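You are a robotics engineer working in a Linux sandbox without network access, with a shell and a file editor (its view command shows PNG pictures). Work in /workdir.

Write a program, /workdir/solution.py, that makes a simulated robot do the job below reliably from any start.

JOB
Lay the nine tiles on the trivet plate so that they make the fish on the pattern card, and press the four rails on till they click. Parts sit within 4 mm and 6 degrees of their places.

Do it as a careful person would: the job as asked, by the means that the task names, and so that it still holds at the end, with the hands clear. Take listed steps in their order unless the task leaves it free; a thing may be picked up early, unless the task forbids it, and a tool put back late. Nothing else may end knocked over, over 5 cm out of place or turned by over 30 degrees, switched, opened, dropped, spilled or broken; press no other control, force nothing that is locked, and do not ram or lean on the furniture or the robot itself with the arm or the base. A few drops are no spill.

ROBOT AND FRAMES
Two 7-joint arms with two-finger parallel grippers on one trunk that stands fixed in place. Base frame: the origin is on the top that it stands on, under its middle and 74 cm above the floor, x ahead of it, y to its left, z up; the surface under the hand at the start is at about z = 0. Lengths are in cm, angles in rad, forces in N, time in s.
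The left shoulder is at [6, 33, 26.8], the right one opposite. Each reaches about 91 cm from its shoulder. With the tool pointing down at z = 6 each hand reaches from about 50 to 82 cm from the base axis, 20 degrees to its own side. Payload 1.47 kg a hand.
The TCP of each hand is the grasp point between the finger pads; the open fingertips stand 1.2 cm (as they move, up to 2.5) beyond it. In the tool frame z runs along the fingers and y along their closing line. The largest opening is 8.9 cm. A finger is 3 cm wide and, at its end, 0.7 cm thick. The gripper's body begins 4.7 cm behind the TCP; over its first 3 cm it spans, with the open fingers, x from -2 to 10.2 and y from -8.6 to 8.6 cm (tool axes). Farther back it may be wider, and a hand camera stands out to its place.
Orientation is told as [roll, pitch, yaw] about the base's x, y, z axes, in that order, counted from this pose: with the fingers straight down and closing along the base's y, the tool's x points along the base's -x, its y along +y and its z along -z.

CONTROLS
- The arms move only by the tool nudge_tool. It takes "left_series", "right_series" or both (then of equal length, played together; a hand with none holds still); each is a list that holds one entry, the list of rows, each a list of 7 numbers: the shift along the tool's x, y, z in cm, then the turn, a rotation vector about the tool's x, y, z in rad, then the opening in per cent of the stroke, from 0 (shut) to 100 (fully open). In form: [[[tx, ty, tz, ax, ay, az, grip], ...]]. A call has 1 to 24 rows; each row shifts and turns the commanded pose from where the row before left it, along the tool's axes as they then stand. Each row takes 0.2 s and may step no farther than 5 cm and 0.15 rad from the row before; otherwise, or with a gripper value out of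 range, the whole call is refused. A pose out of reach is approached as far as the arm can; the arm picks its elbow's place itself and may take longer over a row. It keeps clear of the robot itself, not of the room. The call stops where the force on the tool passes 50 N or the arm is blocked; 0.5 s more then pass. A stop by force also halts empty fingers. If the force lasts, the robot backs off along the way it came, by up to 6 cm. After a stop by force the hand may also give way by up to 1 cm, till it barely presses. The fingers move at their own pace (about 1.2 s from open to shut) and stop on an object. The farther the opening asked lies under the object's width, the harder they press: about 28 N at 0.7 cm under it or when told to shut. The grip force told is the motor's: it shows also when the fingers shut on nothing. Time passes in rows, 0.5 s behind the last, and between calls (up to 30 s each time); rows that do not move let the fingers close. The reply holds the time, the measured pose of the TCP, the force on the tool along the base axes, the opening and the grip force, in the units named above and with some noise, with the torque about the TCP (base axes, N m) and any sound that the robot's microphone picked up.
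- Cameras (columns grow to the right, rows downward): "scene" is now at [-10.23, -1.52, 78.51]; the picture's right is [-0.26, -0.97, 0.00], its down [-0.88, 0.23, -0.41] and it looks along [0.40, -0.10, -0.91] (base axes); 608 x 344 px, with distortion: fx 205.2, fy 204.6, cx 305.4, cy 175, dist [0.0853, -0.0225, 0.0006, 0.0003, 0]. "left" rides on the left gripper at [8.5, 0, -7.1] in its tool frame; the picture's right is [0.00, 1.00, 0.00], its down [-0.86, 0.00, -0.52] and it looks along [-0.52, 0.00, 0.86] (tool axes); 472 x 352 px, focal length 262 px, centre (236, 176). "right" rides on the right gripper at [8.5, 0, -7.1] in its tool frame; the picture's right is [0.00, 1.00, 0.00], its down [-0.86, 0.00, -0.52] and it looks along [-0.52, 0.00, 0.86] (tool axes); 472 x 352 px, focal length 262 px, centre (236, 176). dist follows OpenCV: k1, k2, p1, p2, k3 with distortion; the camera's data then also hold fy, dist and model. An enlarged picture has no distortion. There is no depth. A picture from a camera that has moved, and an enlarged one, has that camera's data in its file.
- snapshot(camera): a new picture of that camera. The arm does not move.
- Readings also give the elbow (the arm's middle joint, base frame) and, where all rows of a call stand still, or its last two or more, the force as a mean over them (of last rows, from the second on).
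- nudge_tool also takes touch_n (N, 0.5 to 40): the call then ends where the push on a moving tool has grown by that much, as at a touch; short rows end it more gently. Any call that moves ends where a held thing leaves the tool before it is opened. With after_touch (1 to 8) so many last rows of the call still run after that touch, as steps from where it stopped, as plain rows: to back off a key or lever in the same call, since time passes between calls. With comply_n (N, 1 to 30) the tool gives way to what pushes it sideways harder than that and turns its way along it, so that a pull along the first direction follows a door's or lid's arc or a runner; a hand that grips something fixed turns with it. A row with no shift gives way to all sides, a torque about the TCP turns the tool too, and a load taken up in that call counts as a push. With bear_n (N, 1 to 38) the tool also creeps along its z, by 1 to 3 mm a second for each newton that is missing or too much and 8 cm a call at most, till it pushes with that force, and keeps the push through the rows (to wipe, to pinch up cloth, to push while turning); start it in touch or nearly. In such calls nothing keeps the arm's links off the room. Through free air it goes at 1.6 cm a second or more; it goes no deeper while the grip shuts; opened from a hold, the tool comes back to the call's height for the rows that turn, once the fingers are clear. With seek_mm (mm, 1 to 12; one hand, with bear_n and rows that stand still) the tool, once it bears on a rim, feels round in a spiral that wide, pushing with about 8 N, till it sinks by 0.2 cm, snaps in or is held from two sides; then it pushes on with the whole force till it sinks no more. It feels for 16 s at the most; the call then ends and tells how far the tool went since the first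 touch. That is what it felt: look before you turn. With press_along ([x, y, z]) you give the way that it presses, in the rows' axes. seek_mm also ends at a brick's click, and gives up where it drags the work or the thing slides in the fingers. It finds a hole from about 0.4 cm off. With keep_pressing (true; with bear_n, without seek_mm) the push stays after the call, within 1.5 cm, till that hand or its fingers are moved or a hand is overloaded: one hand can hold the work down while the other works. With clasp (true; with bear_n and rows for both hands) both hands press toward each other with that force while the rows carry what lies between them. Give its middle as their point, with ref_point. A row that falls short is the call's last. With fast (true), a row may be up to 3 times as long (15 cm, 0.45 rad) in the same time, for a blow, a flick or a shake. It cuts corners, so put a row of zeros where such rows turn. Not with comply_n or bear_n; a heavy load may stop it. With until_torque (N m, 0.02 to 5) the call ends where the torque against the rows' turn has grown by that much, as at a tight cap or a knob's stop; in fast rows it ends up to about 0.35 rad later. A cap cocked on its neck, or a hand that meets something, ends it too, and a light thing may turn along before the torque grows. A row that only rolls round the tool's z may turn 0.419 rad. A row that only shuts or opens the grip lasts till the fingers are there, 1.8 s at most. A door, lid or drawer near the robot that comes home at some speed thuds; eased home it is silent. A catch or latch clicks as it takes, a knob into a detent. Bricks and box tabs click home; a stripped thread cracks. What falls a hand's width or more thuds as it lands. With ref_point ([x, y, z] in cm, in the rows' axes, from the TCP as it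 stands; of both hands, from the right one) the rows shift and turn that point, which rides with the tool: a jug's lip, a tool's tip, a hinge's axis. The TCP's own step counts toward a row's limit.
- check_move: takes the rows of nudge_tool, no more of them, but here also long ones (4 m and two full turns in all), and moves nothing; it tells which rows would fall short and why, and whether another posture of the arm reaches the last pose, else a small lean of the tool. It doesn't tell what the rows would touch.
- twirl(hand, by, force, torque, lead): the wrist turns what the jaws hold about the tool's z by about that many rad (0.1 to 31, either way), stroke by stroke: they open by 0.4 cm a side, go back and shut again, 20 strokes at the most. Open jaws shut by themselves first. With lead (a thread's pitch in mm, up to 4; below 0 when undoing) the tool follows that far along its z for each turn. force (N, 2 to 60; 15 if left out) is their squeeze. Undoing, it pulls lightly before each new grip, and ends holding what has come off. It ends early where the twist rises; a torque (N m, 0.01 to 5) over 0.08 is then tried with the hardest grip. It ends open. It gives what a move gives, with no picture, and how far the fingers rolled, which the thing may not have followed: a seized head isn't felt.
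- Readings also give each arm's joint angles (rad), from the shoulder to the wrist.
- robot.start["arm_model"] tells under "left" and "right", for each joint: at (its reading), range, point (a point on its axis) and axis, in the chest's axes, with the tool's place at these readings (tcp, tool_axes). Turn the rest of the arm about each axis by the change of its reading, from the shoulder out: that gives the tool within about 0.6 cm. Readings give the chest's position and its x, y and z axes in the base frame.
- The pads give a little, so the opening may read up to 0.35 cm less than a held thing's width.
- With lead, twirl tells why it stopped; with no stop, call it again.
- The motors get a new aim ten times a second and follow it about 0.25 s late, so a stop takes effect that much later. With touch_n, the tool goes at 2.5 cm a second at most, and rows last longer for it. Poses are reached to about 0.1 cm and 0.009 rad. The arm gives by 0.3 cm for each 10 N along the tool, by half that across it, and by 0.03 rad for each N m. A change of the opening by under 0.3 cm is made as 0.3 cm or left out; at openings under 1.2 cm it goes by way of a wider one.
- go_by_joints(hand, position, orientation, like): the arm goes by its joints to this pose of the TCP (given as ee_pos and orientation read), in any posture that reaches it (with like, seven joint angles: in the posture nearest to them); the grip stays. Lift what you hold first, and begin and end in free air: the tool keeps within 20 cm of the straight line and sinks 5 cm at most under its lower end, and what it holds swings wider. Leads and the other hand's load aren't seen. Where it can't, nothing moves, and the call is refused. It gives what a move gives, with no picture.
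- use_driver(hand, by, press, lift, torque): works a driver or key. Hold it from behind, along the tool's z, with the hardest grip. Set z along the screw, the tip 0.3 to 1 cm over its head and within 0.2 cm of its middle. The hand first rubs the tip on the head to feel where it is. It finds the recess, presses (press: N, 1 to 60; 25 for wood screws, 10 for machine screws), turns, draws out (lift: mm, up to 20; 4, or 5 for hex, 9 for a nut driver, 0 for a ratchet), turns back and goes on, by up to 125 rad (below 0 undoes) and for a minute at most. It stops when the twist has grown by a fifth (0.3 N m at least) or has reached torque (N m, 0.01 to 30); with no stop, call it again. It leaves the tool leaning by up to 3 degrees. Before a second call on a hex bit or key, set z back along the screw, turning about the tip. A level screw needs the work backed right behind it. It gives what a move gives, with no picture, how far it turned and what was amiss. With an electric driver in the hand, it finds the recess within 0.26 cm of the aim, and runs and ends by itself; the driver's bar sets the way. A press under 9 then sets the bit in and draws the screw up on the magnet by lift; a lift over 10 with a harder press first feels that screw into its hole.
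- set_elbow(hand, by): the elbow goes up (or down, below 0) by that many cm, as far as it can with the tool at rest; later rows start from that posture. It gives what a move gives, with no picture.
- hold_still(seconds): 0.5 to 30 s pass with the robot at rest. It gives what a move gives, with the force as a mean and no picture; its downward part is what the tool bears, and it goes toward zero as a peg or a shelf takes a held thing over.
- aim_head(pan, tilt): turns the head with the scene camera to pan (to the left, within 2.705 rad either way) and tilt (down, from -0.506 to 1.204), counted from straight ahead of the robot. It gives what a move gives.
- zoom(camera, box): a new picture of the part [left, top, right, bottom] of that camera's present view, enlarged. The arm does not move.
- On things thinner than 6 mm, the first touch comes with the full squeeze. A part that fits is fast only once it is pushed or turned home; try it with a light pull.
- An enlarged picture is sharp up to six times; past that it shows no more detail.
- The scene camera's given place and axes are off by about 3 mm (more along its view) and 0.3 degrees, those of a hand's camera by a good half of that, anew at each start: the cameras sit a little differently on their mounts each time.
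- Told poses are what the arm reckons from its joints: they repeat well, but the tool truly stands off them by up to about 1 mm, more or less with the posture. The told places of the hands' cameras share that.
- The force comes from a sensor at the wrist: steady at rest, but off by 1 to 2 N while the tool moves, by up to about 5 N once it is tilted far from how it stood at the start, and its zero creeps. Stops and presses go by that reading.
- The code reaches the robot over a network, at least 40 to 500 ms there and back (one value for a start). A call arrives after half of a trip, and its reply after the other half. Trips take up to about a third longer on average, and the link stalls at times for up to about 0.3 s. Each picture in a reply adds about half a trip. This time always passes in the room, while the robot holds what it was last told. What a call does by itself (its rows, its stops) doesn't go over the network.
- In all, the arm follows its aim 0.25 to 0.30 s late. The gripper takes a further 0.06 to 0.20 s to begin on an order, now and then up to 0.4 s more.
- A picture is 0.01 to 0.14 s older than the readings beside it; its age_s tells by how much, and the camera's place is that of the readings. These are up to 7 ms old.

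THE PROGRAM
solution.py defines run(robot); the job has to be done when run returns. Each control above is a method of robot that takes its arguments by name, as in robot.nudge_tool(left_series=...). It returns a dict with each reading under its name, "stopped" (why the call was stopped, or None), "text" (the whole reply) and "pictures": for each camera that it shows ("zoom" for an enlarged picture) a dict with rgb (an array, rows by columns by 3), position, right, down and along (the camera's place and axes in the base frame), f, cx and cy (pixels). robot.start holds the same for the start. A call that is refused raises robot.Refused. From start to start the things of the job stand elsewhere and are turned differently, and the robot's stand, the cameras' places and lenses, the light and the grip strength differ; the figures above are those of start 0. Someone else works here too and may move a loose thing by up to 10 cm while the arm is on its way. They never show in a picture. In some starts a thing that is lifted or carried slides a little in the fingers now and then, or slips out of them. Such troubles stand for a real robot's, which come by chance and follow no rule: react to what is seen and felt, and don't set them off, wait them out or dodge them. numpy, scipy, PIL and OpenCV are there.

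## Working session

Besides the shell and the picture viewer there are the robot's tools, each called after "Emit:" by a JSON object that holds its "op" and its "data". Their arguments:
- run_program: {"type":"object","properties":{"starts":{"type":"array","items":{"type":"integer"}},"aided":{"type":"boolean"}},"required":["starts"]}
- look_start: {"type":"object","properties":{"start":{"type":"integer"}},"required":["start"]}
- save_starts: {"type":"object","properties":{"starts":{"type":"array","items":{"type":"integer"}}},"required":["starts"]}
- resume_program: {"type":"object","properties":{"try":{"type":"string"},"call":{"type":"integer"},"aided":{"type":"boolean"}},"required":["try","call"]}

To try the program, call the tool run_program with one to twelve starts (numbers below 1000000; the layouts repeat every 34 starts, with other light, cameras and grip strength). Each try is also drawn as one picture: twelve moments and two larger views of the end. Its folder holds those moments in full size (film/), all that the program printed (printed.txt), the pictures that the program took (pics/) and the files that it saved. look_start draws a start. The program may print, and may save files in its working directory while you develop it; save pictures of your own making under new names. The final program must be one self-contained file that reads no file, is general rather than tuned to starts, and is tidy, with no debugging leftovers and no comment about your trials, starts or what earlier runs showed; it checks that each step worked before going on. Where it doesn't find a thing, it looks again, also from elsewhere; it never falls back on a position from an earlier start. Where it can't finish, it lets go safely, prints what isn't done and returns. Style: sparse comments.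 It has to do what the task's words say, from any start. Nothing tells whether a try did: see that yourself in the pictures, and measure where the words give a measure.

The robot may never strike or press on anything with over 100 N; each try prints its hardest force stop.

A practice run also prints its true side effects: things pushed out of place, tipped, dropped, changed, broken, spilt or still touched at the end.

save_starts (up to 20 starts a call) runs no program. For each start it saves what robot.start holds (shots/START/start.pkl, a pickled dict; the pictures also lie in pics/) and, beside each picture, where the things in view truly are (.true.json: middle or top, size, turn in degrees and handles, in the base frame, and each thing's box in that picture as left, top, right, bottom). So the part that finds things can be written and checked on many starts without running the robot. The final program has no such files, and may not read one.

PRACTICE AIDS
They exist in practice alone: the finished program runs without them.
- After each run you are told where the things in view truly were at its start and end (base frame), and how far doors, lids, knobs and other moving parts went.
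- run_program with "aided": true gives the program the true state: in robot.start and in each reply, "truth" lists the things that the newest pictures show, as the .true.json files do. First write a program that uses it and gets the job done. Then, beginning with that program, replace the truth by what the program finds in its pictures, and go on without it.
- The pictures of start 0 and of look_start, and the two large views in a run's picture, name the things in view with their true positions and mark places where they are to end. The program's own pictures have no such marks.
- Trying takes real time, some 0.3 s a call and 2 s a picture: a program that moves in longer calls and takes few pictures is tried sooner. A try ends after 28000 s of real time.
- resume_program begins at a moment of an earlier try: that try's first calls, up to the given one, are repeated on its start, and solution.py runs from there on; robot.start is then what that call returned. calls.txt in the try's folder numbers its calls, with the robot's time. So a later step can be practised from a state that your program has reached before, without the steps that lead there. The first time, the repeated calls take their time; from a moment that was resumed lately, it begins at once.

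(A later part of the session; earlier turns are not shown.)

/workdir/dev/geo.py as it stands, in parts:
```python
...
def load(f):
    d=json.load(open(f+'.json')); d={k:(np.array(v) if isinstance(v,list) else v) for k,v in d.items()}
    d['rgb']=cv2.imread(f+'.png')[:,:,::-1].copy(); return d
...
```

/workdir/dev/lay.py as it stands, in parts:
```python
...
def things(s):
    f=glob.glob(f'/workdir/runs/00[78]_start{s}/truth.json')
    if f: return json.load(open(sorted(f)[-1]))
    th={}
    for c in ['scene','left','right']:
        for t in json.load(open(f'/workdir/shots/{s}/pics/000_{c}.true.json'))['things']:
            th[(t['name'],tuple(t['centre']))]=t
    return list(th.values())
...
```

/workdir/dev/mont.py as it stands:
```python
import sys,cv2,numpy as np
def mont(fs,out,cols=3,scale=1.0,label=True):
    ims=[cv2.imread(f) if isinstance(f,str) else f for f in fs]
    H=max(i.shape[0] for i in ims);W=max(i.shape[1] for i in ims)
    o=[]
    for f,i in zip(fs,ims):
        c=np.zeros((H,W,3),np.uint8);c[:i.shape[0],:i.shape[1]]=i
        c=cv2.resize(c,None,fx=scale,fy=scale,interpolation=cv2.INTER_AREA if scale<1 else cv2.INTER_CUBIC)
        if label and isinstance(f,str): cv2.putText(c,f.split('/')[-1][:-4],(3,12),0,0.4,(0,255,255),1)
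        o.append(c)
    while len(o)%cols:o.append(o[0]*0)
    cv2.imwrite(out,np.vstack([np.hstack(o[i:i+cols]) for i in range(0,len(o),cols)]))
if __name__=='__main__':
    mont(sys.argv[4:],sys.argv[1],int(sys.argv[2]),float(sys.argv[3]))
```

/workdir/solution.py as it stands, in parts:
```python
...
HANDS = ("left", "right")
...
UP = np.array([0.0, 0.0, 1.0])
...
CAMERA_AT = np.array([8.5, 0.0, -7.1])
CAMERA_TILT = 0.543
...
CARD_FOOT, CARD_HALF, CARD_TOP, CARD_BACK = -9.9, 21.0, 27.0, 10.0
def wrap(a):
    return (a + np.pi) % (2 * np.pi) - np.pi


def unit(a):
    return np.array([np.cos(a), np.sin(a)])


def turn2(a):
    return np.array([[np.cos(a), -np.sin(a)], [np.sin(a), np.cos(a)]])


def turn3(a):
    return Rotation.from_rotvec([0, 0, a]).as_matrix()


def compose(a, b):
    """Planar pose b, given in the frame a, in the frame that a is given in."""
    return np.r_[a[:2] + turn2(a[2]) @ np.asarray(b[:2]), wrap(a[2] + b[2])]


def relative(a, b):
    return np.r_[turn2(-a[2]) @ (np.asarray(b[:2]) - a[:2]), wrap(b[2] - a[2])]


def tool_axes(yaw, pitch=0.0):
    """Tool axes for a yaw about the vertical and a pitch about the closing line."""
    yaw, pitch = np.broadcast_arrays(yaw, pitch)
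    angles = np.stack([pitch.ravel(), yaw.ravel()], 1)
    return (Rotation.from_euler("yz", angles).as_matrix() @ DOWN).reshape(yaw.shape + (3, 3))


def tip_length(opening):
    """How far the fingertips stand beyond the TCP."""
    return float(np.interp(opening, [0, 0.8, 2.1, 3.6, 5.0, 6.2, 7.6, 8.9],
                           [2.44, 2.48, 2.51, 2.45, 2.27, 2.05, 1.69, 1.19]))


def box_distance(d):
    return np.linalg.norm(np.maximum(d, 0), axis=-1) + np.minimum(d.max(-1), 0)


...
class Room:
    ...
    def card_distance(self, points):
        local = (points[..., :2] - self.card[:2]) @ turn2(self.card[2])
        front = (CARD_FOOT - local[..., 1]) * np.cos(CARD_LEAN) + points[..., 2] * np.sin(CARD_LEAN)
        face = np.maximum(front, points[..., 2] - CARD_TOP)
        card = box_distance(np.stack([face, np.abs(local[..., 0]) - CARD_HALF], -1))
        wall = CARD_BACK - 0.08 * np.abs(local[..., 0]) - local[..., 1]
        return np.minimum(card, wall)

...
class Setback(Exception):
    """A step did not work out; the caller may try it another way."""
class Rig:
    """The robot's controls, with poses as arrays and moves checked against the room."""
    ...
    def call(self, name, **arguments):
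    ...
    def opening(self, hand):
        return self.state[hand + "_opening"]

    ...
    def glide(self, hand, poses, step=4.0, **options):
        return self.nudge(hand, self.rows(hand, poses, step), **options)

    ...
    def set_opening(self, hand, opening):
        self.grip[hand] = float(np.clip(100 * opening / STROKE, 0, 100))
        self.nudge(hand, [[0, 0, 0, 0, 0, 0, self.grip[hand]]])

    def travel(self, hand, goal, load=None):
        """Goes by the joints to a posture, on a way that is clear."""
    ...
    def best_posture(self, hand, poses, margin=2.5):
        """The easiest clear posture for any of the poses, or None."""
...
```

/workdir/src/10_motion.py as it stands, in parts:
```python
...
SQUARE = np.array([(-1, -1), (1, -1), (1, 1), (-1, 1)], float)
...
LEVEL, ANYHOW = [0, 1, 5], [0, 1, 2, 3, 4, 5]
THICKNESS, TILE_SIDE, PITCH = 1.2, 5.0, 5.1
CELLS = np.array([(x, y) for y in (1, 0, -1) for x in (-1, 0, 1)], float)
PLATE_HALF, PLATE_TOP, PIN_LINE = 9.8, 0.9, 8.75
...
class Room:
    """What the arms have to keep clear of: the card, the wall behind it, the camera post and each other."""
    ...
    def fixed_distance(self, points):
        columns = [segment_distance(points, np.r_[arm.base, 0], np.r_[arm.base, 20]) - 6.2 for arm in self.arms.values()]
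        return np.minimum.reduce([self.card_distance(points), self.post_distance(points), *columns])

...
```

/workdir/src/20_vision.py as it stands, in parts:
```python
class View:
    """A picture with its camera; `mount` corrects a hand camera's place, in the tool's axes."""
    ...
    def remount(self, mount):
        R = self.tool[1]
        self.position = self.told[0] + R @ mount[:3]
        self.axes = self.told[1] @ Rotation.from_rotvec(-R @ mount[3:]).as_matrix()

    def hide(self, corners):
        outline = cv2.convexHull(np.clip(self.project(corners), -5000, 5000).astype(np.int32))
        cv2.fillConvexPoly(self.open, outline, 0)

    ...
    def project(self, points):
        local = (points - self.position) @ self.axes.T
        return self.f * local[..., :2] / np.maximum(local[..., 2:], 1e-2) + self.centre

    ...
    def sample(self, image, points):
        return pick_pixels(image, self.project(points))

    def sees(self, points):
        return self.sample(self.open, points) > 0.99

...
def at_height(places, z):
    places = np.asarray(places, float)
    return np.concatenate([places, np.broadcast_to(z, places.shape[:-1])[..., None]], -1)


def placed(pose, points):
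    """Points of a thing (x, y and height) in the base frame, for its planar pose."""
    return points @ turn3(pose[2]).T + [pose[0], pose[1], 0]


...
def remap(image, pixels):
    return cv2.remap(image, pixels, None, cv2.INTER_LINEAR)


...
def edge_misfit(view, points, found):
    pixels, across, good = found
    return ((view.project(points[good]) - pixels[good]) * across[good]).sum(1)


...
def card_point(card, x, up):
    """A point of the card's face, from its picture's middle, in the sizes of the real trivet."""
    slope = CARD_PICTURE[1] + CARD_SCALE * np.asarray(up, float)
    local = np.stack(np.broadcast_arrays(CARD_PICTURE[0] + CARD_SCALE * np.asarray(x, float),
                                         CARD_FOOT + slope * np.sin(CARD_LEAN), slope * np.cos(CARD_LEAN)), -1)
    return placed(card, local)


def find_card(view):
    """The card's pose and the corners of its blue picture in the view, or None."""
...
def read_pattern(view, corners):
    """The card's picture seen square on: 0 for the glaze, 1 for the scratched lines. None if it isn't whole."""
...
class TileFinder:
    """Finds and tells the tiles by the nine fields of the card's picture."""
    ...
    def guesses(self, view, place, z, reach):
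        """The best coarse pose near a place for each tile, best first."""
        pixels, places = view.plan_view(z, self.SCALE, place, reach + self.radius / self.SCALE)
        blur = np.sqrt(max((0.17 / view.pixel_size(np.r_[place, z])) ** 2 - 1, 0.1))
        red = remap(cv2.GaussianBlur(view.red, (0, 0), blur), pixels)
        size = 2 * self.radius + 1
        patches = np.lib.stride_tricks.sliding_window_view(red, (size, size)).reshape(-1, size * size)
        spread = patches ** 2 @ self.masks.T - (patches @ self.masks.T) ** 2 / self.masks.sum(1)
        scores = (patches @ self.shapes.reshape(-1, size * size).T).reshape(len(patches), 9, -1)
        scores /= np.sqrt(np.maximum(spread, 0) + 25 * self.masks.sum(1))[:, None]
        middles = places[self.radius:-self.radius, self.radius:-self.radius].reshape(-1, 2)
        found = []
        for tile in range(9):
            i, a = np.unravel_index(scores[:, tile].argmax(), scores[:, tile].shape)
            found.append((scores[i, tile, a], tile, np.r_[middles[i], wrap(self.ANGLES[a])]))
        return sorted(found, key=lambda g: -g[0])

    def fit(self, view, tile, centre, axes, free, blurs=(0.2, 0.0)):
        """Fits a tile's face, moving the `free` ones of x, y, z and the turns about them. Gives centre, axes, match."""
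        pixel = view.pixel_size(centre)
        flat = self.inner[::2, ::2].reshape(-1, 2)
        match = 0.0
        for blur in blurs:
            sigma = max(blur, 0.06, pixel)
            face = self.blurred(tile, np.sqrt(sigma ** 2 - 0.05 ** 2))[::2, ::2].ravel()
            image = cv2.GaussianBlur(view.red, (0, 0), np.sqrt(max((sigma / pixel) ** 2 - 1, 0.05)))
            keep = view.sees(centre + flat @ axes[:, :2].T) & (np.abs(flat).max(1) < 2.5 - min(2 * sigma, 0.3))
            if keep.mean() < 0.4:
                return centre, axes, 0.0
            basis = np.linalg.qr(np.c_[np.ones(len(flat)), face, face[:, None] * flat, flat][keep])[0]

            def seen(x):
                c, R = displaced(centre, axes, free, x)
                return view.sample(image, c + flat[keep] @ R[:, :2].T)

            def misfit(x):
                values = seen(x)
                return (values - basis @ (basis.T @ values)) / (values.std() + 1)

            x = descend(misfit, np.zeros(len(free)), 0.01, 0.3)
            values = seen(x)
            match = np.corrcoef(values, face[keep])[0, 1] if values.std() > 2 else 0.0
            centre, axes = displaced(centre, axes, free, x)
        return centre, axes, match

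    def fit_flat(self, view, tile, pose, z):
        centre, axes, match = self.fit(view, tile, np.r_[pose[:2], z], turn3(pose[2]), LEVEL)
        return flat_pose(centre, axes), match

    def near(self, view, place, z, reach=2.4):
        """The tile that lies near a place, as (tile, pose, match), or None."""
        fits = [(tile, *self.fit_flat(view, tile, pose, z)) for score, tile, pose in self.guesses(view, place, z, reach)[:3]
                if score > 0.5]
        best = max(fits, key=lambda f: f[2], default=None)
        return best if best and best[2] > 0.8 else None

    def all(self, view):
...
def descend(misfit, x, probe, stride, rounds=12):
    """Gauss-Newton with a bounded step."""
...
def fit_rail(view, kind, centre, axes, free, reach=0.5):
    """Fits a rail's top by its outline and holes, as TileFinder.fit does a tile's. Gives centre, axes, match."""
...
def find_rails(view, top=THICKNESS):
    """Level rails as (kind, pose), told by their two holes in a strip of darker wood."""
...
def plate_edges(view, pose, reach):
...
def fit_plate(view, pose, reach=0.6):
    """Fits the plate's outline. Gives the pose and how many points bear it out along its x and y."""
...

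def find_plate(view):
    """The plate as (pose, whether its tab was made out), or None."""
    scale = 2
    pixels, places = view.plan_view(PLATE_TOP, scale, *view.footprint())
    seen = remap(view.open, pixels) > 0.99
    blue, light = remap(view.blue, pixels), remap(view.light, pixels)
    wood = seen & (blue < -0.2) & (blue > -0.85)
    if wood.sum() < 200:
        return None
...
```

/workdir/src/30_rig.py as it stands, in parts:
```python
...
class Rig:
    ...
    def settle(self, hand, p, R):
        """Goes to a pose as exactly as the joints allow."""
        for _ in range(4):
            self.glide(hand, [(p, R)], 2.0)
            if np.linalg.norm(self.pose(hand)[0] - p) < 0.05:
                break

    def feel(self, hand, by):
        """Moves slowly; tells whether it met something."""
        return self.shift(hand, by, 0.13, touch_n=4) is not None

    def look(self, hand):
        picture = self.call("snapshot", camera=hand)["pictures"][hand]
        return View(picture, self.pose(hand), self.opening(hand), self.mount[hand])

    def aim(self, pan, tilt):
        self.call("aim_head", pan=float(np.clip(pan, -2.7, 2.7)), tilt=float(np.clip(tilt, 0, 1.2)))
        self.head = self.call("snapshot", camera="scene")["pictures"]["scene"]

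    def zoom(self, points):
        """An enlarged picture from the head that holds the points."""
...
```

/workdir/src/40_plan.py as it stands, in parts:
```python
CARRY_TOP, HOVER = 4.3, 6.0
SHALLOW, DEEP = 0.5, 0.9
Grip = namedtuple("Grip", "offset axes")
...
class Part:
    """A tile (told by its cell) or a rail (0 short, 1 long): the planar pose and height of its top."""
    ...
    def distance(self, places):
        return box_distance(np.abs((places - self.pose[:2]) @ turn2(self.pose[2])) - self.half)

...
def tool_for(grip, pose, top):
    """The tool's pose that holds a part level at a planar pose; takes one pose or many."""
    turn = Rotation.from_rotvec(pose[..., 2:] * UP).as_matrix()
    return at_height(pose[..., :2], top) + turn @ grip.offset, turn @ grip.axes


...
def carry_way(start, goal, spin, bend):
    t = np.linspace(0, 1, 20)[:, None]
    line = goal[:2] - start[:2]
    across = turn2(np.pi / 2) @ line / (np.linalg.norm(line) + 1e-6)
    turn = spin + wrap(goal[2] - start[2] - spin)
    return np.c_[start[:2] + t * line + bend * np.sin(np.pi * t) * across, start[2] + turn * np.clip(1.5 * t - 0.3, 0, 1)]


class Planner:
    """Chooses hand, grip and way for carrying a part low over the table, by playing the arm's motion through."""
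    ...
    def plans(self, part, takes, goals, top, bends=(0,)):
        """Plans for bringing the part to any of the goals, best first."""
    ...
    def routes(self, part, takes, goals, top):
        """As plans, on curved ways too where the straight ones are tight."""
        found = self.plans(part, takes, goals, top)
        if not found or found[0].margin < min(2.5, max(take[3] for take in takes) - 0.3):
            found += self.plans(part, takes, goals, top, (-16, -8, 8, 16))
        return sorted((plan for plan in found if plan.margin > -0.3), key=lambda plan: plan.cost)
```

```bash
cd /workdir; cat > src/50_job.py <<'E'


LAY_PITCH = 5.04
LAID_TOP = PLATE_TOP + THICKNESS
TILE_ORDER = (4, 1, 3, 5, 7, 0, 2, 6, 8)
SEATS = [(0, np.array([-PIN_LINE, 0, np.pi / 2])), (0, np.array([PIN_LINE, 0, np.pi / 2])),
         (1, np.array([0, -PIN_LINE, 0])), (1, np.array([0, PIN_LINE, 0]))]


def box_corners(centre, axes, low, high):
    return centre + np.array(list(itertools.product(*zip(low, high)))) @ axes.T


class Bench:
    """Knows where the things lie, and looks for them."""

    def __init__(self, rig):
        self.rig, self.room = rig, rig.room
        self.parts, self.plate, self.tab_seen = [], None, False
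        self.finder = self.planner = None
        self.working = set(HANDS)
        self.calibrated = set()
        self.table = [np.zeros(2)]

    def lift_hands(self):
        rows = {}
        for hand in HANDS:
            p, R = self.rig.pose(hand)
            rows[hand + "_series"] = [[[*map(float, R.T @ UP * max(46 - p[2], 0) / 10), 0, 0, 0, 100]] * 10]
        self.rig.call("nudge_tool", **rows)

    def read_card(self):
        rig = self.rig
        for pan in (0, 0.5, -0.5):
            rig.aim(pan, 0.85)
            sighting = find_card(rig.zoom(box_corners(np.zeros(3), turn3(pan), (40, -40, 0), (80, 40, 25))))
            if sighting is None:
                continue
            if self.planner is None:
                self.room.card = sighting[0]
                self.planner = Planner(self.room)
                self.use(None)
            middle = card_point(sighting[0], 0, 0) - rig.head["position"]
            rig.aim(np.arctan2(middle[1], middle[0]), np.arctan2(-middle[2], np.linalg.norm(middle[:2])))
            view = rig.zoom(card_point(sighting[0], *(12 * SQUARE).T))
            sighting = find_card(view)
            pattern = sighting and read_pattern(view, sighting[1])
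            if pattern is not None:
                self.room.card, self.finder = sighting[0], TileFinder(pattern)
                self.table += list(placed(sighting[0], np.array([(s * CARD_HALF, CARD_FOOT, 0) for s in (-1, 1)]))[:, :2])
                return
        raise Setback("the pattern card was not made out")

    def rise(self, hand):
        p, R = self.rig.pose(hand)
        if p[2] < 8:
            self.rig.glide(hand, [(np.r_[p[:2], 9], R)])

    def use(self, hand):
        """Sends every arm but this one to rest."""
        for other in sorted(self.working - {hand}, key=lambda h: -self.rig.pose(h)[0][2]):
            self.rise(other)
            self.rig.travel(other, self.planner.rest[other])
            self.working.discard(other)
        if hand:
            self.working.add(hand)
            self.rise(hand)

    def tile(self, index):
        return next((part for part in self.parts if part.tile == index), None)

    def missing(self):
        return len(self.parts) < 13 or not self.tab_seen

    def note(self, view):
        """Enters the loose things that a view shows."""
        def in_the_open(pose):
            return self.room.card_distance(np.r_[pose[:2], 0]) > 0

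        for index, pose, match in self.finder.all(view):
            if match > 0.88 and in_the_open(pose):
                if self.tile(index) is None:
                    self.parts.append(Part(pose, tile=index))
                    self.table.append(pose[:2])
        for kind, pose in find_rails(view):
            rails = [part for part in self.parts if part.rail == kind]
            if in_the_open(pose) and len(rails) < 2 and all(part.distance(pose[:2]) > 0.9 for part in rails):
                self.parts.append(Part(pose, rail=kind))
                self.table.append(pose[:2])
        if not self.tab_seen:
            sighting = find_plate(view)
            if sighting and in_the_open(sighting[0]):
                self.plate, self.tab_seen = sighting

    def peer(self, place, height, hands=HANDS):
        """A hand camera's view down on a place, or None."""
        options = []
        for hand, lean in itertools.product(hands, (0, 12)):
            base = self.room.arms[hand].base
            azimuth = np.arctan2(*(place - base)[::-1])
            eye = base + unit(azimuth) * np.clip(np.linalg.norm(place - base) + lean, 30, 60)
            poses = [(np.r_[eye, height] - R @ CAMERA_AT, R) for R in tool_axes(azimuth + np.arange(4) * np.pi / 2, CAMERA_TILT)]
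            options.append((np.linalg.norm(eye - place) + 0.1 * np.linalg.norm(place - base), hand, poses))
        for _, hand, poses in sorted(options, key=lambda option: option[0]):
            self.use(hand)
            q = self.rig.best_posture(hand, poses, 4.0)
            if q is not None:
                self.rig.travel(hand, q)
                return self.rig.look(hand)

    def survey(self):
        """Looks from the head, and then from the hands, till all things are known."""
        self.use(None)
        self.rig.aim(0, 1.15)
        areas = [(x, y) for x in (47, 8) for y in (0, -38, 38)]
        if self.plate is not None and not self.tab_seen:
            areas.insert(0, self.plate[:2])
        for x, y in areas:
            if self.missing():
                self.note(self.rig.zoom(box_corners(np.array([x, y, 0]), np.eye(3), (-27, -27, 0), (27, 27, 0))))
        print("DEV head survey", len(self.parts), self.tab_seen)  # DEV
        places = [(8, 12), (20, 52), (45, 30), (0, 60), (8, -12), (20, -52), (45, -30), (0, -60), (35, 0)]
        if self.plate is not None and not self.tab_seen:
            places.insert(0, self.plate[:2])
        for place in places:
            if self.missing():
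                view = self.peer(np.array(place, float), 42)
                if view is not None:
                    self.note(view)

    def calibrate(self, hand):
        """Finds how the hand's camera sits, from views of the plate with the hand turned all ways."""
        rig, views, poses = self.rig, [], []
        self.use(hand)
        for yaw in self.plate[2] + np.arange(4) * np.pi / 2:
            for height in (17, 23):
                q = rig.best_posture(hand, [(np.r_[self.plate[:2] - 3 * unit(yaw), height], tool_axes(yaw))])
                if q is not None:
                    rig.travel(hand, q)
                    view = rig.look(hand)
                    pose, support = fit_plate(view, self.plate, 1.3)
                    if support.min() > 25:
                        views.append(view)
                        poses.append(pose)
                        self.plate = pose
                    break
        if not views:
            raise Setback("the plate is not where it was seen")
        rig.mount[hand], self.plate = fit_mount(views, poses)
        self.calibrated.add(hand)
        print("DEV mount", hand, len(views), rig.mount[hand].round(4), self.plate.round(3))  # DEV

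    def fit(self, view, part, centre, axes, free):
        if part.rail is None:
            return self.finder.fit(view, part.tile, centre, axes, free)
        return fit_rail(view, part.rail, centre, axes, [k for k in free if k != 3])

    def refind(self, view, part):
        """Measures a loose part anew; forgets it if it isn't there."""
        if part.rail is None:
            pose, match = self.finder.fit_flat(view, part.tile, part.pose, part.top)
            poses = [pose] if match > 0.9 else [p for tile, p, match in self.finder.all(view) if tile == part.tile and match > 0.88]
        else:
            others = [other for other in self.parts if other is not part and other.rail == part.rail]
            poses = [pose - [0, 0, np.pi * round(wrap(pose[2] - part.pose[2]) / np.pi)] for kind, pose in find_rails(view)
                     if kind == part.rail and all(other.distance(pose[:2]) > 0.9 for other in others)]
        if not poses:
            self.parts.remove(part)
            raise Setback("a part is not where it was seen")
        part.pose = min(poses, key=lambda pose: np.linalg.norm(pose[:2] - part.pose[:2]))

    def sight_plate(self, view):
        pose, support = fit_plate(view, self.plate)
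        print("DEV plate", relative(self.plate, pose).round(3), support)  # DEV
        if support.min() < 10:
            raise Setback("the plate is not where it was seen")
        self.plate = pose


class Job:
    def __init__(self, robot):
        self.rig = Rig(robot)
        self.bench = Bench(self.rig)

    def others(self, part):
        return [other for other in self.bench.parts if other is not part]

    def resting_places(self, part):
        """Free poses on the open table, the likeliest first."""
        bench = self.bench
        hull = ConvexHull(np.vstack([bench.table, placed(bench.plate, at_height(PLATE_HALF * SQUARE, 0))[:, :2]])).equations
        yaws = part.pose[2] + np.arange(1 if part.rail is None else 4) * np.pi / 4
        found = []
        for pose in np.array(list(itertools.product(range(18, 62, 3), range(-48, 49, 3), yaws))):
            rim = placed(pose, part.rim())
            on_plate = (rim[:, :2] - bench.plate[:2]) @ turn2(bench.plate[2]) - [0, 1.8]
            free = min([box_distance(np.abs(on_plate) - [PLATE_HALF, PLATE_HALF + 1.8]).min()]
                       + [other.distance(rim[:, :2]).min() for other in self.others(part)])
            if free > 2.0 and (pose[:2] @ hull[:, :2].T + hull[:, 2]).max() < 0:
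                room = min(bench.room.fixed_distance(rim).min(), 18)
                found.append((0.05 * np.linalg.norm(pose[:2] - part.pose[:2]) - room - min(free, 4), pose))
        chosen = []
        for _, pose in sorted(found, key=lambda f: f[0]):
            if all(np.linalg.norm(pose[:2] - c[:2]) > 8 for c in chosen):
                chosen.append(pose)
        return chosen[:12]

    def staging_plan(self, part, goals, least):
        """A plan that brings the part to a place from where it is easier to lay, or None."""
        planner, others = self.bench.planner, self.others(part)
        takes = planner.takes(part, others, DEEP, True)
        best = None
        for pose in self.resting_places(part) if takes else []:
            stand_in = Part(pose, part.tile, part.rail)
            onward = planner.plans(stand_in, planner.takes(stand_in, others, SHALLOW, False), goals, LAID_TOP)
            if not onward or onward[0].margin < least:
                continue
            turns = np.arange(4) * np.pi / 2 if part.rail is None else (0, np.pi)
            there = planner.routes(part, takes, [pose + [0, 0, turn] for turn in turns], THICKNESS)
            if there and there[0].margin > least:
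                best, least = there[0], min(there[0].margin, onward[0].margin) + 0.3
                if least > min(2.0, max(take[3] for take in takes)):
                    break
        return best

    def fetch(self, part, goals):
        """Brings a part over one of the goals, by way of a better place if need be. Gives the plan."""
        planner = self.bench.planner
        for _ in range(4):
            takes = planner.takes(part, self.others(part), SHALLOW, False)
            plan = next(iter(planner.routes(part, takes, goals, LAID_TOP) if takes else []), None)
            if plan is None or plan.margin < 1.5:
                staging = self.staging_plan(part, goals, -0.3 if plan is None else plan.margin + 0.4)
                if staging is not None:
                    print("DEV staging", part.pose.round(1), staging.goal.round(1), staging.hand, round(staging.margin, 1), np.arccos(-staging.grip.axes[2, 2]).round(2))  # DEV
                    if self.take(part, staging):
                        self.carry(part, staging)
                        self.put_down(part, staging)
                    continue
                if plan is None:
                    break
            print("DEV plan", part.tile, part.rail, plan.hand, round(plan.cost, 1), round(plan.margin, 1), plan.bend)  # DEV
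            if plan.hand not in self.bench.calibrated:
                self.bench.calibrate(plan.hand)
            if self.take(part, plan):
                self.carry(part, plan)
                return plan
        raise Setback("no way was found to bring a part to its place")

    def check_hold(self, part, hand):
        if abs(self.rig.opening(hand) - part.width + 0.1) > 0.45:
            raise Setback("a part is not in the fingers")

    def take(self, part, plan):
        """Grips a part; False if it lies too far from where the plan has it."""
        rig, hand = self.rig, plan.hand
        self.bench.use(hand)
        rig.set_opening(hand, part.width + 1.1)
        rig.travel(hand, plan.hover)
        before = part.pose
        self.bench.refind(rig.look(hand), part)
        if (np.abs(relative(before, part.pose)) > (1.5, 1.5, 0.12)).any():
            return False
        p, R = tool_for(plan.grip, part.pose, part.top)
        rig.glide(hand, [(p + 3 * UP, R), (p + 1.3 * UP, R)])
        if rig.feel(hand, p - rig.pose(hand)[0]) and rig.pose(hand)[0][2] > p[2] + 0.2:
            raise Setback("the fingers came down on something")
        rig.set_opening(hand, part.width - 0.8)
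        print("DEV gripped", rig.opening(hand), rig.state[hand + "_gripper_force"], (rig.pose(hand)[0] - p).round(2))  # DEV
        self.check_hold(part, hand)
        return True

    def carry(self, part, plan):
        way = carry_way(part.pose, plan.goal, plan.spin, plan.bend)
        poses = list(zip(*tool_for(plan.grip, way, CARRY_TOP)))
        stopped = self.rig.glide(plan.hand, poses)
        self.check_hold(part, plan.hand)
        if stopped or np.linalg.norm(self.rig.pose(plan.hand)[0] - poses[-1][0]) > 1.0:
            raise Setback(f"a part could not be carried: {stopped}")

    def let_go(self, part, hand):
        self.rig.set_opening(hand, part.width + 0.6)
        self.bench.rise(hand)

    def put_down(self, part, plan):
        self.rig.glide(plan.hand, [tool_for(plan.grip, plan.goal, THICKNESS + 1.0)])
        self.rig.feel(plan.hand, -1.3 * UP)
        self.let_go(part, plan.hand)
        part.pose, part.top = plan.goal, THICKNESS

    def sight_held(self, part, hand, grip):
        """Measures the part in the fingers and the plate in one picture. Gives the grip as it truly is."""
        view = self.rig.look(hand)
        p, R = view.tool
        axes = R @ grip.axes.T
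        centre, axes, match = self.bench.fit(view, part, p - axes @ grip.offset, axes, ANYHOW)
        seen = Grip(axes.T @ (p - centre), axes.T @ R)
        print("DEV held", round(match, 2), (seen.offset - grip.offset).round(2), np.degrees(Rotation.from_matrix(seen.axes @ grip.axes.T).as_rotvec()).round(2))  # DEV
        if match < (0.88 if part.rail is None else 0.4):
            raise Setback("a part was not made out in the fingers")
        view.hide(box_corners(centre, axes, np.r_[-part.half - 0.15, -THICKNESS], np.r_[part.half + 0.15, 0.1]))
        self.bench.sight_plate(view)
        return seen

    def lay_tile(self, index):
        rig, bench = self.rig, self.bench
        part, cell = bench.tile(index), np.r_[LAY_PITCH * CELLS[index], 0]
        plan = self.fetch(part, [compose(bench.plate, cell)])
        hand = plan.hand
        grip = self.sight_held(part, hand, plan.grip)
        outside = compose(bench.plate, cell + np.r_[0.25 * CELLS[index], 0])
        rig.glide(hand, [tool_for(grip, outside, CARRY_TOP - 0.3), tool_for(grip, outside, LAID_TOP + THICKNESS + 0.3)])
        touched = rig.feel(hand, -(THICKNESS + 0.6) * UP)
        top = rig.pose(hand)[0][2] - grip.offset[2]
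        print("DEV touch", touched, round(top - LAID_TOP, 2), round(rig.pose(hand)[0][2] - tip_length(5) - LAID_TOP, 2), rig.state[hand + "_contact_force"])  # DEV
        rig.glide(hand, [tool_for(grip, outside, top + 0.15)])
        p, R = tool_for(grip, compose(bench.plate, cell), top + 0.15)
        rig.glide(hand, [(p, R)], 0.13)
        print("DEV slid", (rig.pose(hand)[0] - p).round(2), rig.state[hand + "_contact_force"])  # DEV
        self.let_go(part, hand)
        part.pose, part.top, part.done = compose(bench.plate, cell), LAID_TOP, True
        self.inspect(rig.look(hand))

    def inspect(self, view):
        bench = self.bench
        bench.sight_plate(view)
        for part in bench.parts:
            if part.done and part.rail is None:
                pose, match = bench.finder.fit_flat(view, part.tile, part.pose, LAID_TOP)
                if match > 0.9:
                    part.pose = pose
                    print("DEV   tile", part.tile, round(match, 2), ((relative(bench.plate, pose) - np.r_[LAY_PITCH * CELLS[part.tile], 0]) * [10, 10, 57.3]).round(1))  # DEV

    def fit_rail_on(self, kind, seat):
        rig, bench = self.rig, self.bench
        part = next(part for part in bench.parts if part.rail == kind and not part.done)
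        plan = self.fetch(part, [compose(bench.plate, seat + [0, 0, turn]) for turn in (0, np.pi)])
        hand = plan.hand
        seat = seat + [0, 0, np.pi * round(wrap(relative(bench.plate, plan.goal)[2] - seat[2]) / np.pi)]
        grip = self.sight_held(part, hand, plan.grip)
        goal = compose(bench.plate, seat)
        rig.settle(hand, *tool_for(grip, goal, LAID_TOP + THICKNESS + 0.3))
        rig.look(hand)
        touched = rig.feel(hand, -(THICKNESS + 0.4) * UP)
        top = rig.pose(hand)[0][2] - grip.offset[2]
        print("DEV touch", touched, round(top - LAID_TOP, 2), (rig.pose(hand)[0] - tool_for(grip, goal, top)[0]).round(2), rig.state[hand + "_contact_force"], rig.reply["text"][-200:])  # DEV
        self.let_go(part, hand)
        part.pose, part.top, part.done = goal, LAID_TOP, True
        rig.look(hand)

    def run(self):
        bench = self.bench
        bench.lift_hands()
        bench.read_card()
        bench.survey()
        print("DEV survey", len(bench.parts), bench.plate, self.rig.state["t"])  # DEV
        for index in TILE_ORDER:
            self.lay_tile(index)
        for kind, seat in SEATS:
            self.fit_rail_on(kind, seat)
        bench.use(None)


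def run(robot):
    Job(robot).run()
E
python - <<'E'
s=open('/workdir/src/20_vision.py').read()
s=s.replace('''def find_plate(view):''','''def fit_mount(views, poses):
    """How a hand's camera sits on its mount, from its views of the plate. Gives that and the plate's pose."""
    spread = np.r_[0.2, 0.2, 0.25, [0.004] * 3]
    edges = [plate_edges(view, pose, 0.3) for view, pose in zip(views, poses)]

    def misfit(x):
        errors = [x[:6] / spread, x[9:] / 0.04]
        for view, (points, _, found), slack in zip(views, edges, x[9:].reshape(-1, 3)):
            view.remount(x[:6])
            pixels = edge_misfit(view, placed(x[6:9], points) + slack, found)
            errors.append(0.5 * np.tanh(pixels) * np.where(points[found[2], 2] > 0, 1, 0.4))
        return np.concatenate(errors)

    x = least_squares(misfit, np.r_[np.zeros(6), poses[-1], np.zeros(3 * len(views))], x_scale="jac").x
    return x[:6], x[6:9]


def find_plate(view):''')
open('/workdir/src/20_vision.py','w').write(s)
E
cat > dev/build.sh <<'E'
#!/bin/bash
cd /workdir
if [ "$1" = final ]; then cat src/*.py | grep -v '# DEV$' > solution.py; else cat src/*.py "$@" > solution.py; fi
python -m pyflakes solution.py 2>/dev/null; python -c "import ast;ast.parse(open('/workdir/solution.py').read())"; wc -l solution.py
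E
chmod +x dev/build.sh; dev/build.sh
```

```text
1365 solution.py
```

Emit:
{"op": "run_program", "data": {"starts": [13]}}

```text
start 13: the program crashed; ended at 40 s after 28 calls; force stops 0; side effects: none; picture: runs/009_start13/film.png
truly, at the start (base frame, cm): trivet plate middle [39.8, -15.9, 1.0], turned -93.0 degrees; sgraffito tile middle [13.9, -19.7, 0.6], turned -136.0 degrees; sgraffito tile middle [36.8, 29.8, 0.6], turned 133.0 degrees; sgraffito tile middle [16.8, 16.0, 0.6], turned 105.0 degrees; sgraffito tile middle [34.1, -41.8, 0.6], turned 104.0 degrees; sgraffito tile middle [16.6, -11.3, 0.6], turned -66.0 degrees; sgraffito tile middle [27.0, -34.4, 0.6], turned -93.0 degrees; sgraffito tile middle [54.2, -45.3, 0.6], turned -7.0 degrees; sgraffito tile middle [33.1, 17.4, 0.6], turned 162.0 degrees; sgraffito tile middle [18.3, 6.0, 0.6], turned -149.0 degrees; long rail middle [40.5, 7.3, 0.6], turned -90.0 degrees; short rail middle [47.2, 17.5, 0.6], turned 161.0 degrees; long rail middle [42.4, -39.6, 0.6], turned -88.0 degrees; short rail middle [48.3, -37.6, 0.6], turned 3.0 degrees; pattern card middle [65.9, -14.9, 13.3], turned -91.0 degrees
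truly, at the end (base frame, cm): trivet plate middle [39.8, -15.9, 1.0], turned -93.0 degrees; sgraffito tile middle [13.9, -19.7, 0.6], turned -136.0 degrees; sgraffito tile middle [36.8, 29.8, 0.6], turned 133.0 degrees; sgraffito tile middle [16.8, 16.0, 0.6], turned 105.0 degrees; sgraffito tile middle [34.1, -41.8, 0.6], turned 104.0 degrees; sgraffito tile middle [16.6, -11.3, 0.6], turned -66.0 degrees; sgraffito tile middle [27.0, -34.4, 0.6], turned -93.0 degrees; sgraffito tile middle [54.2, -45.3, 0.6], turned -7.0 degrees; sgraffito tile middle [33.1, 17.4, 0.6], turned 162.0 degrees; sgraffito tile middle [18.3, 6.0, 0.6], turned -149.0 degrees; long rail middle [40.5, 7.3, 0.6], turned -90.0 degrees; long rail middle [42.4, -39.6, 0.6], turned -88.0 degrees; short rail middle [48.3, -37.6, 0.6], turned 3.0 degrees
DEV head survey 13 True
DEV survey 13 [ 38.00686021 -15.83631058  -1.62259972] 16.6
DEV plan 4 None left 0.3 4.9 0
DEV mount left 4 [-0.2072  0.1357  0.351  -0.0026 -0.0055 -0.0006] [ 37.893 -15.699  -1.618]
Traceback (most recent call last):
  File "solution.py", line 1365, in run
    Job(robot).run()
    ~~~~~~~~~~~~~~^^
  File "solution.py", line 1358, in run
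    self.lay_tile(index)
    ~~~~~~~~~~~~~^^^^^^^
  File "solution.py", line 1308, in lay_tile
    plan = self.fetch(part, [compose(bench.plate, cell)])
  File "solution.py", line 1245, in fetch
    if self.take(part, plan):
       ~~~~~~~~~^^^^^^^^^^^^
  File "solution.py", line 1261, in take
    self.bench.refind(rig.look(hand), part)
    ~~~~~~~~~~~~~~~~~^^^^^^^^^^^^^^^^^^^^^^
  File "solution.py", line 1169, in refind
    raise Setback("a part is not where it was seen")
<run_path>.Setback: a part is not where it was seen
```

```bash
cd /workdir; ls runs/009_start13/pics | grep png | tr '\n' ' '; python dev/mont.py tmp/m.png 3 0.9 $(ls runs/009_start13/pics/*left.png | tail -5) $(ls runs/009_start13/pics/*scene.png | tail -1)
```

```text
000_left.png 000_right.png 000_scene.png 003_scene.png 004_zoom.png 010_scene.png 011_zoom.png 013_scene.png 014_zoom.png 015_zoom.png 016_zoom.png 017_zoom.png 021_left.png 024_left.png 026_left.png 029_left.png 032_left.png 
```

View /workdir/tmp/m.png

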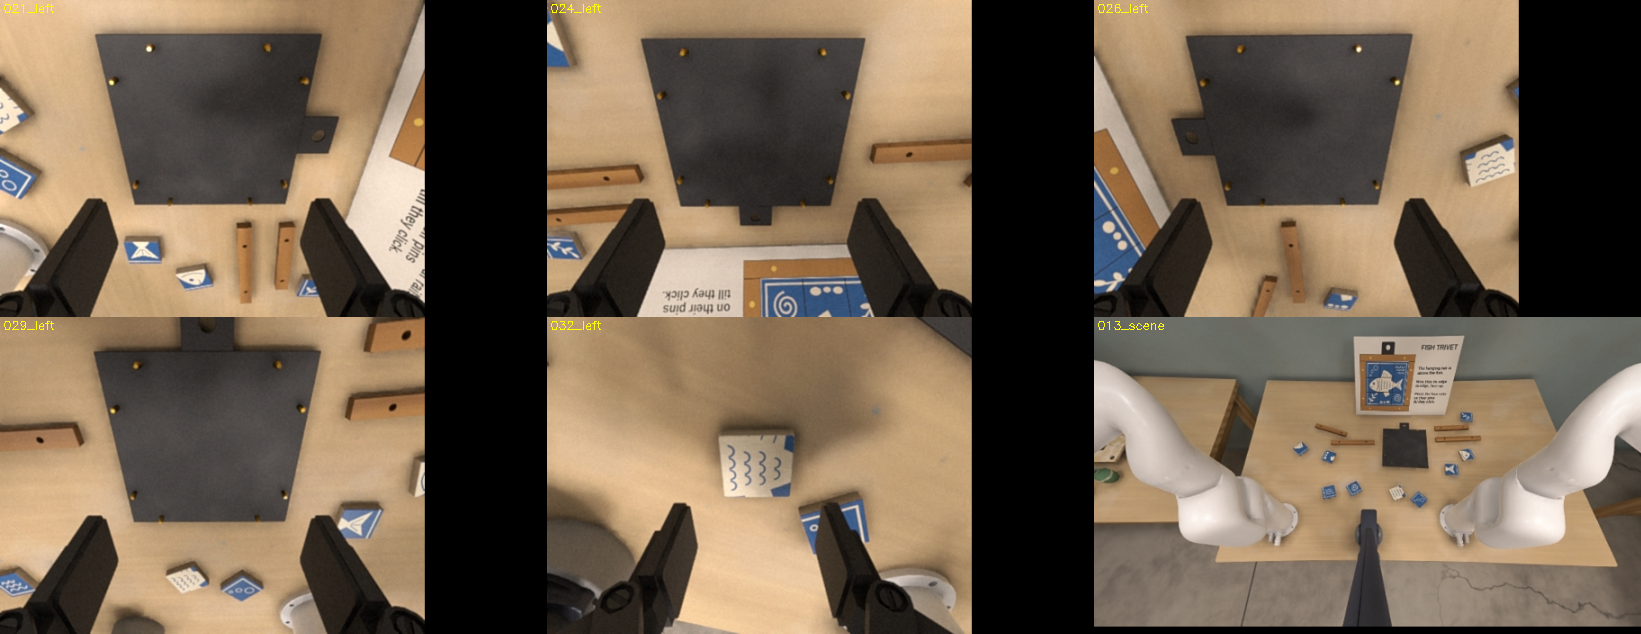

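```bash
cd /workdir; cat > dev/tv.py <<'E'
import sys,glob,time,json
sys.path.insert(0,'dev');import geo,mont,lay
exec(''.join(open(f).read() for f in sorted(glob.glob('src/*.py'))))
np.set_printoptions(precision=2,suppress=True,linewidth=150)
M=np.array([[0,1,0],[-.856,0,-.517],[-.517,0,.856]])
def view(f,opening=8.89,mount=np.zeros(6)):
    c=geo.load(f[:-4])
    if c['position'][2]>70: return View(c)
    R=Rotation.from_matrix(np.array([c['right'],c['down'],c['along']]).T@M).as_matrix()
    return View(c,(c['position']-R@CAMERA_AT,R),opening,np.array(mount,float))
def finder_of(d):
    for f in sorted(glob.glob(d+'/pics/*zoom.png'))[1:]:
        v=view(f);r=find_card(v);pat=r and read_pattern(v,r[1])
        if pat is not None: return TileFinder(pat),pat
E
python - <<'E'
exec(open('/workdir/dev/tv.py').read())
d='runs/009_start13';tf,pat=finder_of(d)
v=view(d+'/pics/032_left.png',6.1,[-0.2072,0.1357,0.351,-0.0026,-0.0055,-0.0006])
pose,m=tf.fit_flat(v,4,np.array([16.6,-11.3,np.radians(-66)]),1.2);print(pose,m)
print(tf.guesses(v,np.array([16.6,-11.3]),1.2,3.4)[:3])
pts=placed(pose,at_height(tf.inner,1.2));im=v.sample(v.red,pts)
f=lambda a:cv2.cvtColor(cv2.resize(np.uint8(np.clip((a-a.min())/np.ptp(a)*255,0,255))[::-1],(390,390)),cv2.COLOR_GRAY2BGR)
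cv2.imwrite('tmp/m.png',np.hstack([f(im),f(tf.faces[4]),f(pat)]))
print(view(d+'/pics/011_zoom.png').f, cv2.imread(d+'/pics/011_zoom.png').shape)
E
```

```text
[ 16.49 -11.26  -1.15] 0.7538258984312391
[(np.float32(0.7357748), 4, array([13.2 , -8.3 , -2.62])), (np.float32(0.7356629), 3, array([ 18.4 , -11.3 ,  -3.14])), (np.float32(0.69142264), 1, array([ 19.2 , -10.7 ,  -1.22]))]
1223.0 (346, 608, 3)
```

View /workdir/tmp/m.png

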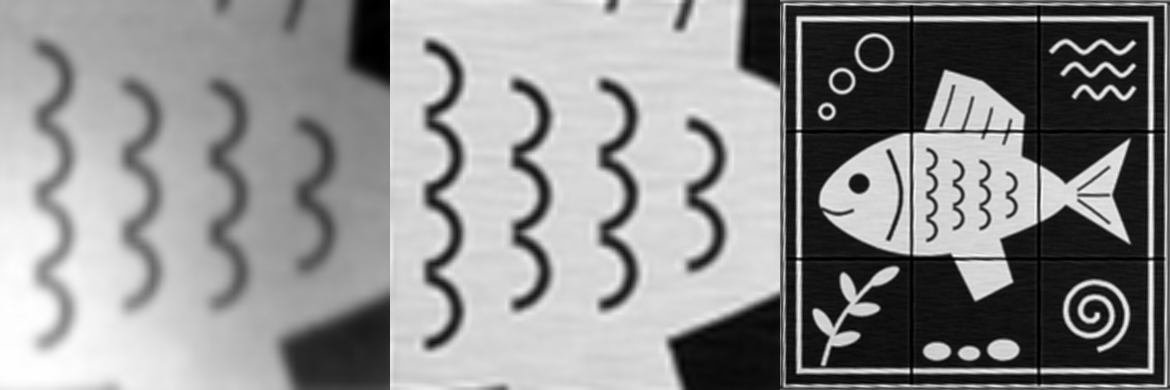

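```bash
cd /workdir; python - <<'E'
s=open('src/20_vision.py').read()
s=s.replace('''        red = remap(cv2.GaussianBlur(view.red, (0, 0), blur), pixels)
        size = 2 * self.radius + 1
        patches = np.lib.stride_tricks.sliding_window_view(red, (size, size)).reshape(-1, size * size)''','''        tone = remap(cv2.GaussianBlur(100 * np.exp(-np.maximum(view.blue, -0.3)), (0, 0), blur), pixels)
        size = 2 * self.radius + 1
        patches = np.lib.stride_tricks.sliding_window_view(tone, (size, size)).reshape(-1, size * size)''')
s=s.replace('''            basis = np.linalg.qr(np.c_[np.ones(len(flat)), face, face[:, None] * flat, flat][keep])[0]
''','''            shading = np.c_[np.ones(len(flat)), flat, flat ** 2, flat.prod(1)]
            basis = np.linalg.qr(np.c_[shading, face[:, None] * shading[:, :3]][keep])[0]
''')
s=s.replace('''                return (values - basis @ (basis.T @ values)) / (values.std() + 1)

            x = descend(misfit, np.zeros(len(free)), 0.01, 0.3)
            values = seen(x)
            match = np.corrcoef(values, face[keep])[0, 1] if values.std() > 2 else 0.0
''','''                detail = values - basis[:, :6] @ (basis[:, :6].T @ values)
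                return (detail - basis @ (basis.T @ detail)) / (detail.std() + 0.01)

            x = descend(misfit, np.zeros(len(free)), 0.01, 0.3)
            values = seen(x)
            alike = values.std() > 2 and np.corrcoef(values, face[keep])[0, 1] > 0.3
            match = np.sqrt(max(1 - misfit(x).var(), 0)) if alike else 0.0
''')
s=s.replace("return best if best and best[2] > 0.8 else None","return best if best and best[2] > 0.6 else None")
open('src/20_vision.py','w').write(s)
E
cat > tmp/t5.py <<'E'
exec(open('dev/tv.py').read())
for d in sorted(glob.glob('runs/008_*'))+['runs/007_start1','runs/007_start3']:
    s=int(d.split('start')[1]);T=lay.things(s)
    Z=sorted(glob.glob(d+'/pics/*zoom.png'));Hs=[f for f in sorted(glob.glob(d+'/pics/*t.png')) if '/000_' not in f]
    pat=None
    for f in (Z[-1],Z[0]):
        v=view(f);r=find_card(v)
        if pat is None and r: pat=read_pattern(v,r[1])
    if pat is None: continue
    tf=TileFinder(pat);t0=time.time()
    tiles=[lay.pose(t) for t in T if 'tile' in t['name']];good=[];bad=[];ids=set();miss=[]
    for f in Z[1:5]+Hs:
        v=view(f);got=set()
        for k,p,m in tf.all(v):
            i=np.argmin([np.linalg.norm(p[:2]-t[:2]) for t in tiles]);e=relative(tiles[i],p)*[1,1,57.3]
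            if np.abs(e).max()>2.5: bad.append(m)
            else: good.append(m);ids.add(k);got.add(i)
        for i,t in enumerate(tiles):
            c=placed(t,at_height(2.5*SQUARE,1.2))
            if i not in got and v.sees(c).all():
                ms=[tf.fit_flat(v,k,t,1.2)[1] for k in range(9)]
                if max(ms)>.8: miss.append((f[-12:-4],int(np.argmax(ms))))
    print(s,len(ids),len(good),np.sort(good)[:5],'bad',np.sort(bad)[::-1][:5],miss,'%.1fs'%(time.time()-t0))
d='runs/009_start13';tf,pat=finder_of(d)
v=view(d+'/pics/032_left.png',6.1,[-0.2072,0.1357,0.351,-0.0026,-0.0055,-0.0006]);print(tf.all(v))
E
python tmp/t5.py
```

```text
0 9 10 [0.96 0.98 0.99 0.99 0.99] bad [0.93 0.88 0.84 0.66] [] 1.7s
12 8 11 [0.96 0.97 0.98 0.98 0.99] bad [0.93 0.66 0.65] [] 3.2s
15 9 14 [0.97 0.98 0.99 0.99 0.99] bad [0.86 0.86 0.85 0.81 0.79] [] 3.4s
19 9 12 [0.99 0.99 0.99 0.99 0.99] bad [0.89 0.8  0.79 0.79 0.78] [] 3.3s
21 8 10 [0.94 0.98 0.98 0.98 0.98] bad [0.91 0.9  0.81] [] 3.0s
25 8 11 [0.95 0.96 0.96 0.98 0.98] bad [0.86 0.8  0.79 0.78 0.78] [] 3.2s
26 9 11 [0.98 0.98 0.98 0.98 0.99] bad [0.89 0.88 0.83 0.72] [] 2.8s
28 9 12 [0.99 0.99 0.99 0.99 0.99] bad [0.88 0.88 0.84 0.83 0.83] [] 3.8s
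5 8 11 [0.96 0.97 0.98 0.99 0.99] bad [0.94 0.9  0.89 0.84 0.84] [] 3.8s
7 7 7 [0.97 0.99 0.99 0.99 0.99] bad [0.92 0.91 0.9  0.87 0.83] [] 3.4s
9 7 9 [0.95 0.95 0.96 0.97 0.98] bad [0.84 0.79 0.77 0.76 0.69] [('010_zoom', 2), ('010_zoom', 8)] 3.3s
1 9 13 [0.96 0.97 0.97 0.98 0.98] bad [0.85 0.84 0.84 0.76 0.61] [] 2.1s
3 9 14 [0.97 0.98 0.98 0.99 0.99] bad [0.78 0.73] [] 3.7s
[(4, array([ 19.71, -20.5 ,  -2.77]), np.float64(0.7870222745619935)), (4, array([ 12.28, -13.65,  -0.64]), np.float64(0.7592792115426049)), (4, array([ 16.48, -11.26,  -1.15]), np.float64(0.9687151788783286))]
```

```bash
cd /workdir; python - <<'E'
s=open('tmp/t5.py').read()
s=s.replace("if np.abs(e).max()>2.5: bad.append(m)","""if np.abs(e).max()>2.5:
                if room.card_distance(np.r_[p[:2],0])>0:
                    bad.append(m)
                    if m>.8: ims.append(np.hstack([cv2.resize(np.uint8(remap(v.rgb,np.float32(v.project(placed(p,at_height(tf.inner*1.4,1.2))))))[...,::-1],(130,130))]));cv2.putText(ims[-1],'%d %.2f'%(k,m),(2,12),0,.45,(0,0,255))""")
s=s.replace("    tf=TileFinder","    room=Room.__new__(Room);room.card=lay.pose([t for t in T if 'card' in t['name']][0])\n    tf=TileFinder")
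s=s.replace("for d in sorted","ims=[]\nfor d in sorted",1)+"\nif ims: mont.mont(ims,'tmp/m.png',8)"
open('tmp/t5.py','w').write(s)
E
python tmp/t5.py
```

```text
0 9 10 [0.96 0.98 0.99 0.99 0.99] bad [0.93 0.88 0.84 0.66] [] 1.6s
12 8 11 [0.96 0.97 0.98 0.98 0.99] bad [0.93 0.66 0.65] [] 3.2s
15 9 14 [0.97 0.98 0.99 0.99 0.99] bad [0.86 0.86 0.85 0.79 0.77] [] 3.7s
19 9 12 [0.99 0.99 0.99 0.99 0.99] bad [0.89 0.79 0.79 0.78 0.78] [] 3.4s
21 8 10 [0.94 0.98 0.98 0.98 0.98] bad [0.91 0.9  0.81] [] 3.0s
25 8 11 [0.95 0.96 0.96 0.98 0.98] bad [0.86 0.8  0.79 0.78 0.67] [] 3.3s
26 9 11 [0.98 0.98 0.98 0.98 0.99] bad [0.89 0.88 0.83 0.72] [] 2.7s
28 9 12 [0.99 0.99 0.99 0.99 0.99] bad [0.88 0.88 0.84 0.83 0.83] [] 3.7s
5 8 11 [0.96 0.97 0.98 0.99 0.99] bad [0.94 0.9  0.89 0.84 0.84] [] 3.7s
7 7 7 [0.97 0.99 0.99 0.99 0.99] bad [0.92 0.91 0.9  0.87 0.83] [] 3.3s
9 7 9 [0.95 0.95 0.96 0.97 0.98] bad [0.84 0.79 0.77 0.76 0.69] [('010_zoom', 2), ('010_zoom', 8)] 3.3s
1 9 13 [0.96 0.97 0.97 0.98 0.98] bad [0.85 0.84 0.84 0.76 0.61] [] 2.1s
3 9 14 [0.97 0.98 0.98 0.99 0.99] bad [0.73] [] 4.0s
[(4, array([ 19.71, -20.5 ,  -2.77]), np.float64(0.7870222745619935)), (4, array([ 12.28, -13.65,  -0.64]), np.float64(0.7592792115426049)), (4, array([ 16.48, -11.26,  -1.15]), np.float64(0.9687151788783286))]
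```

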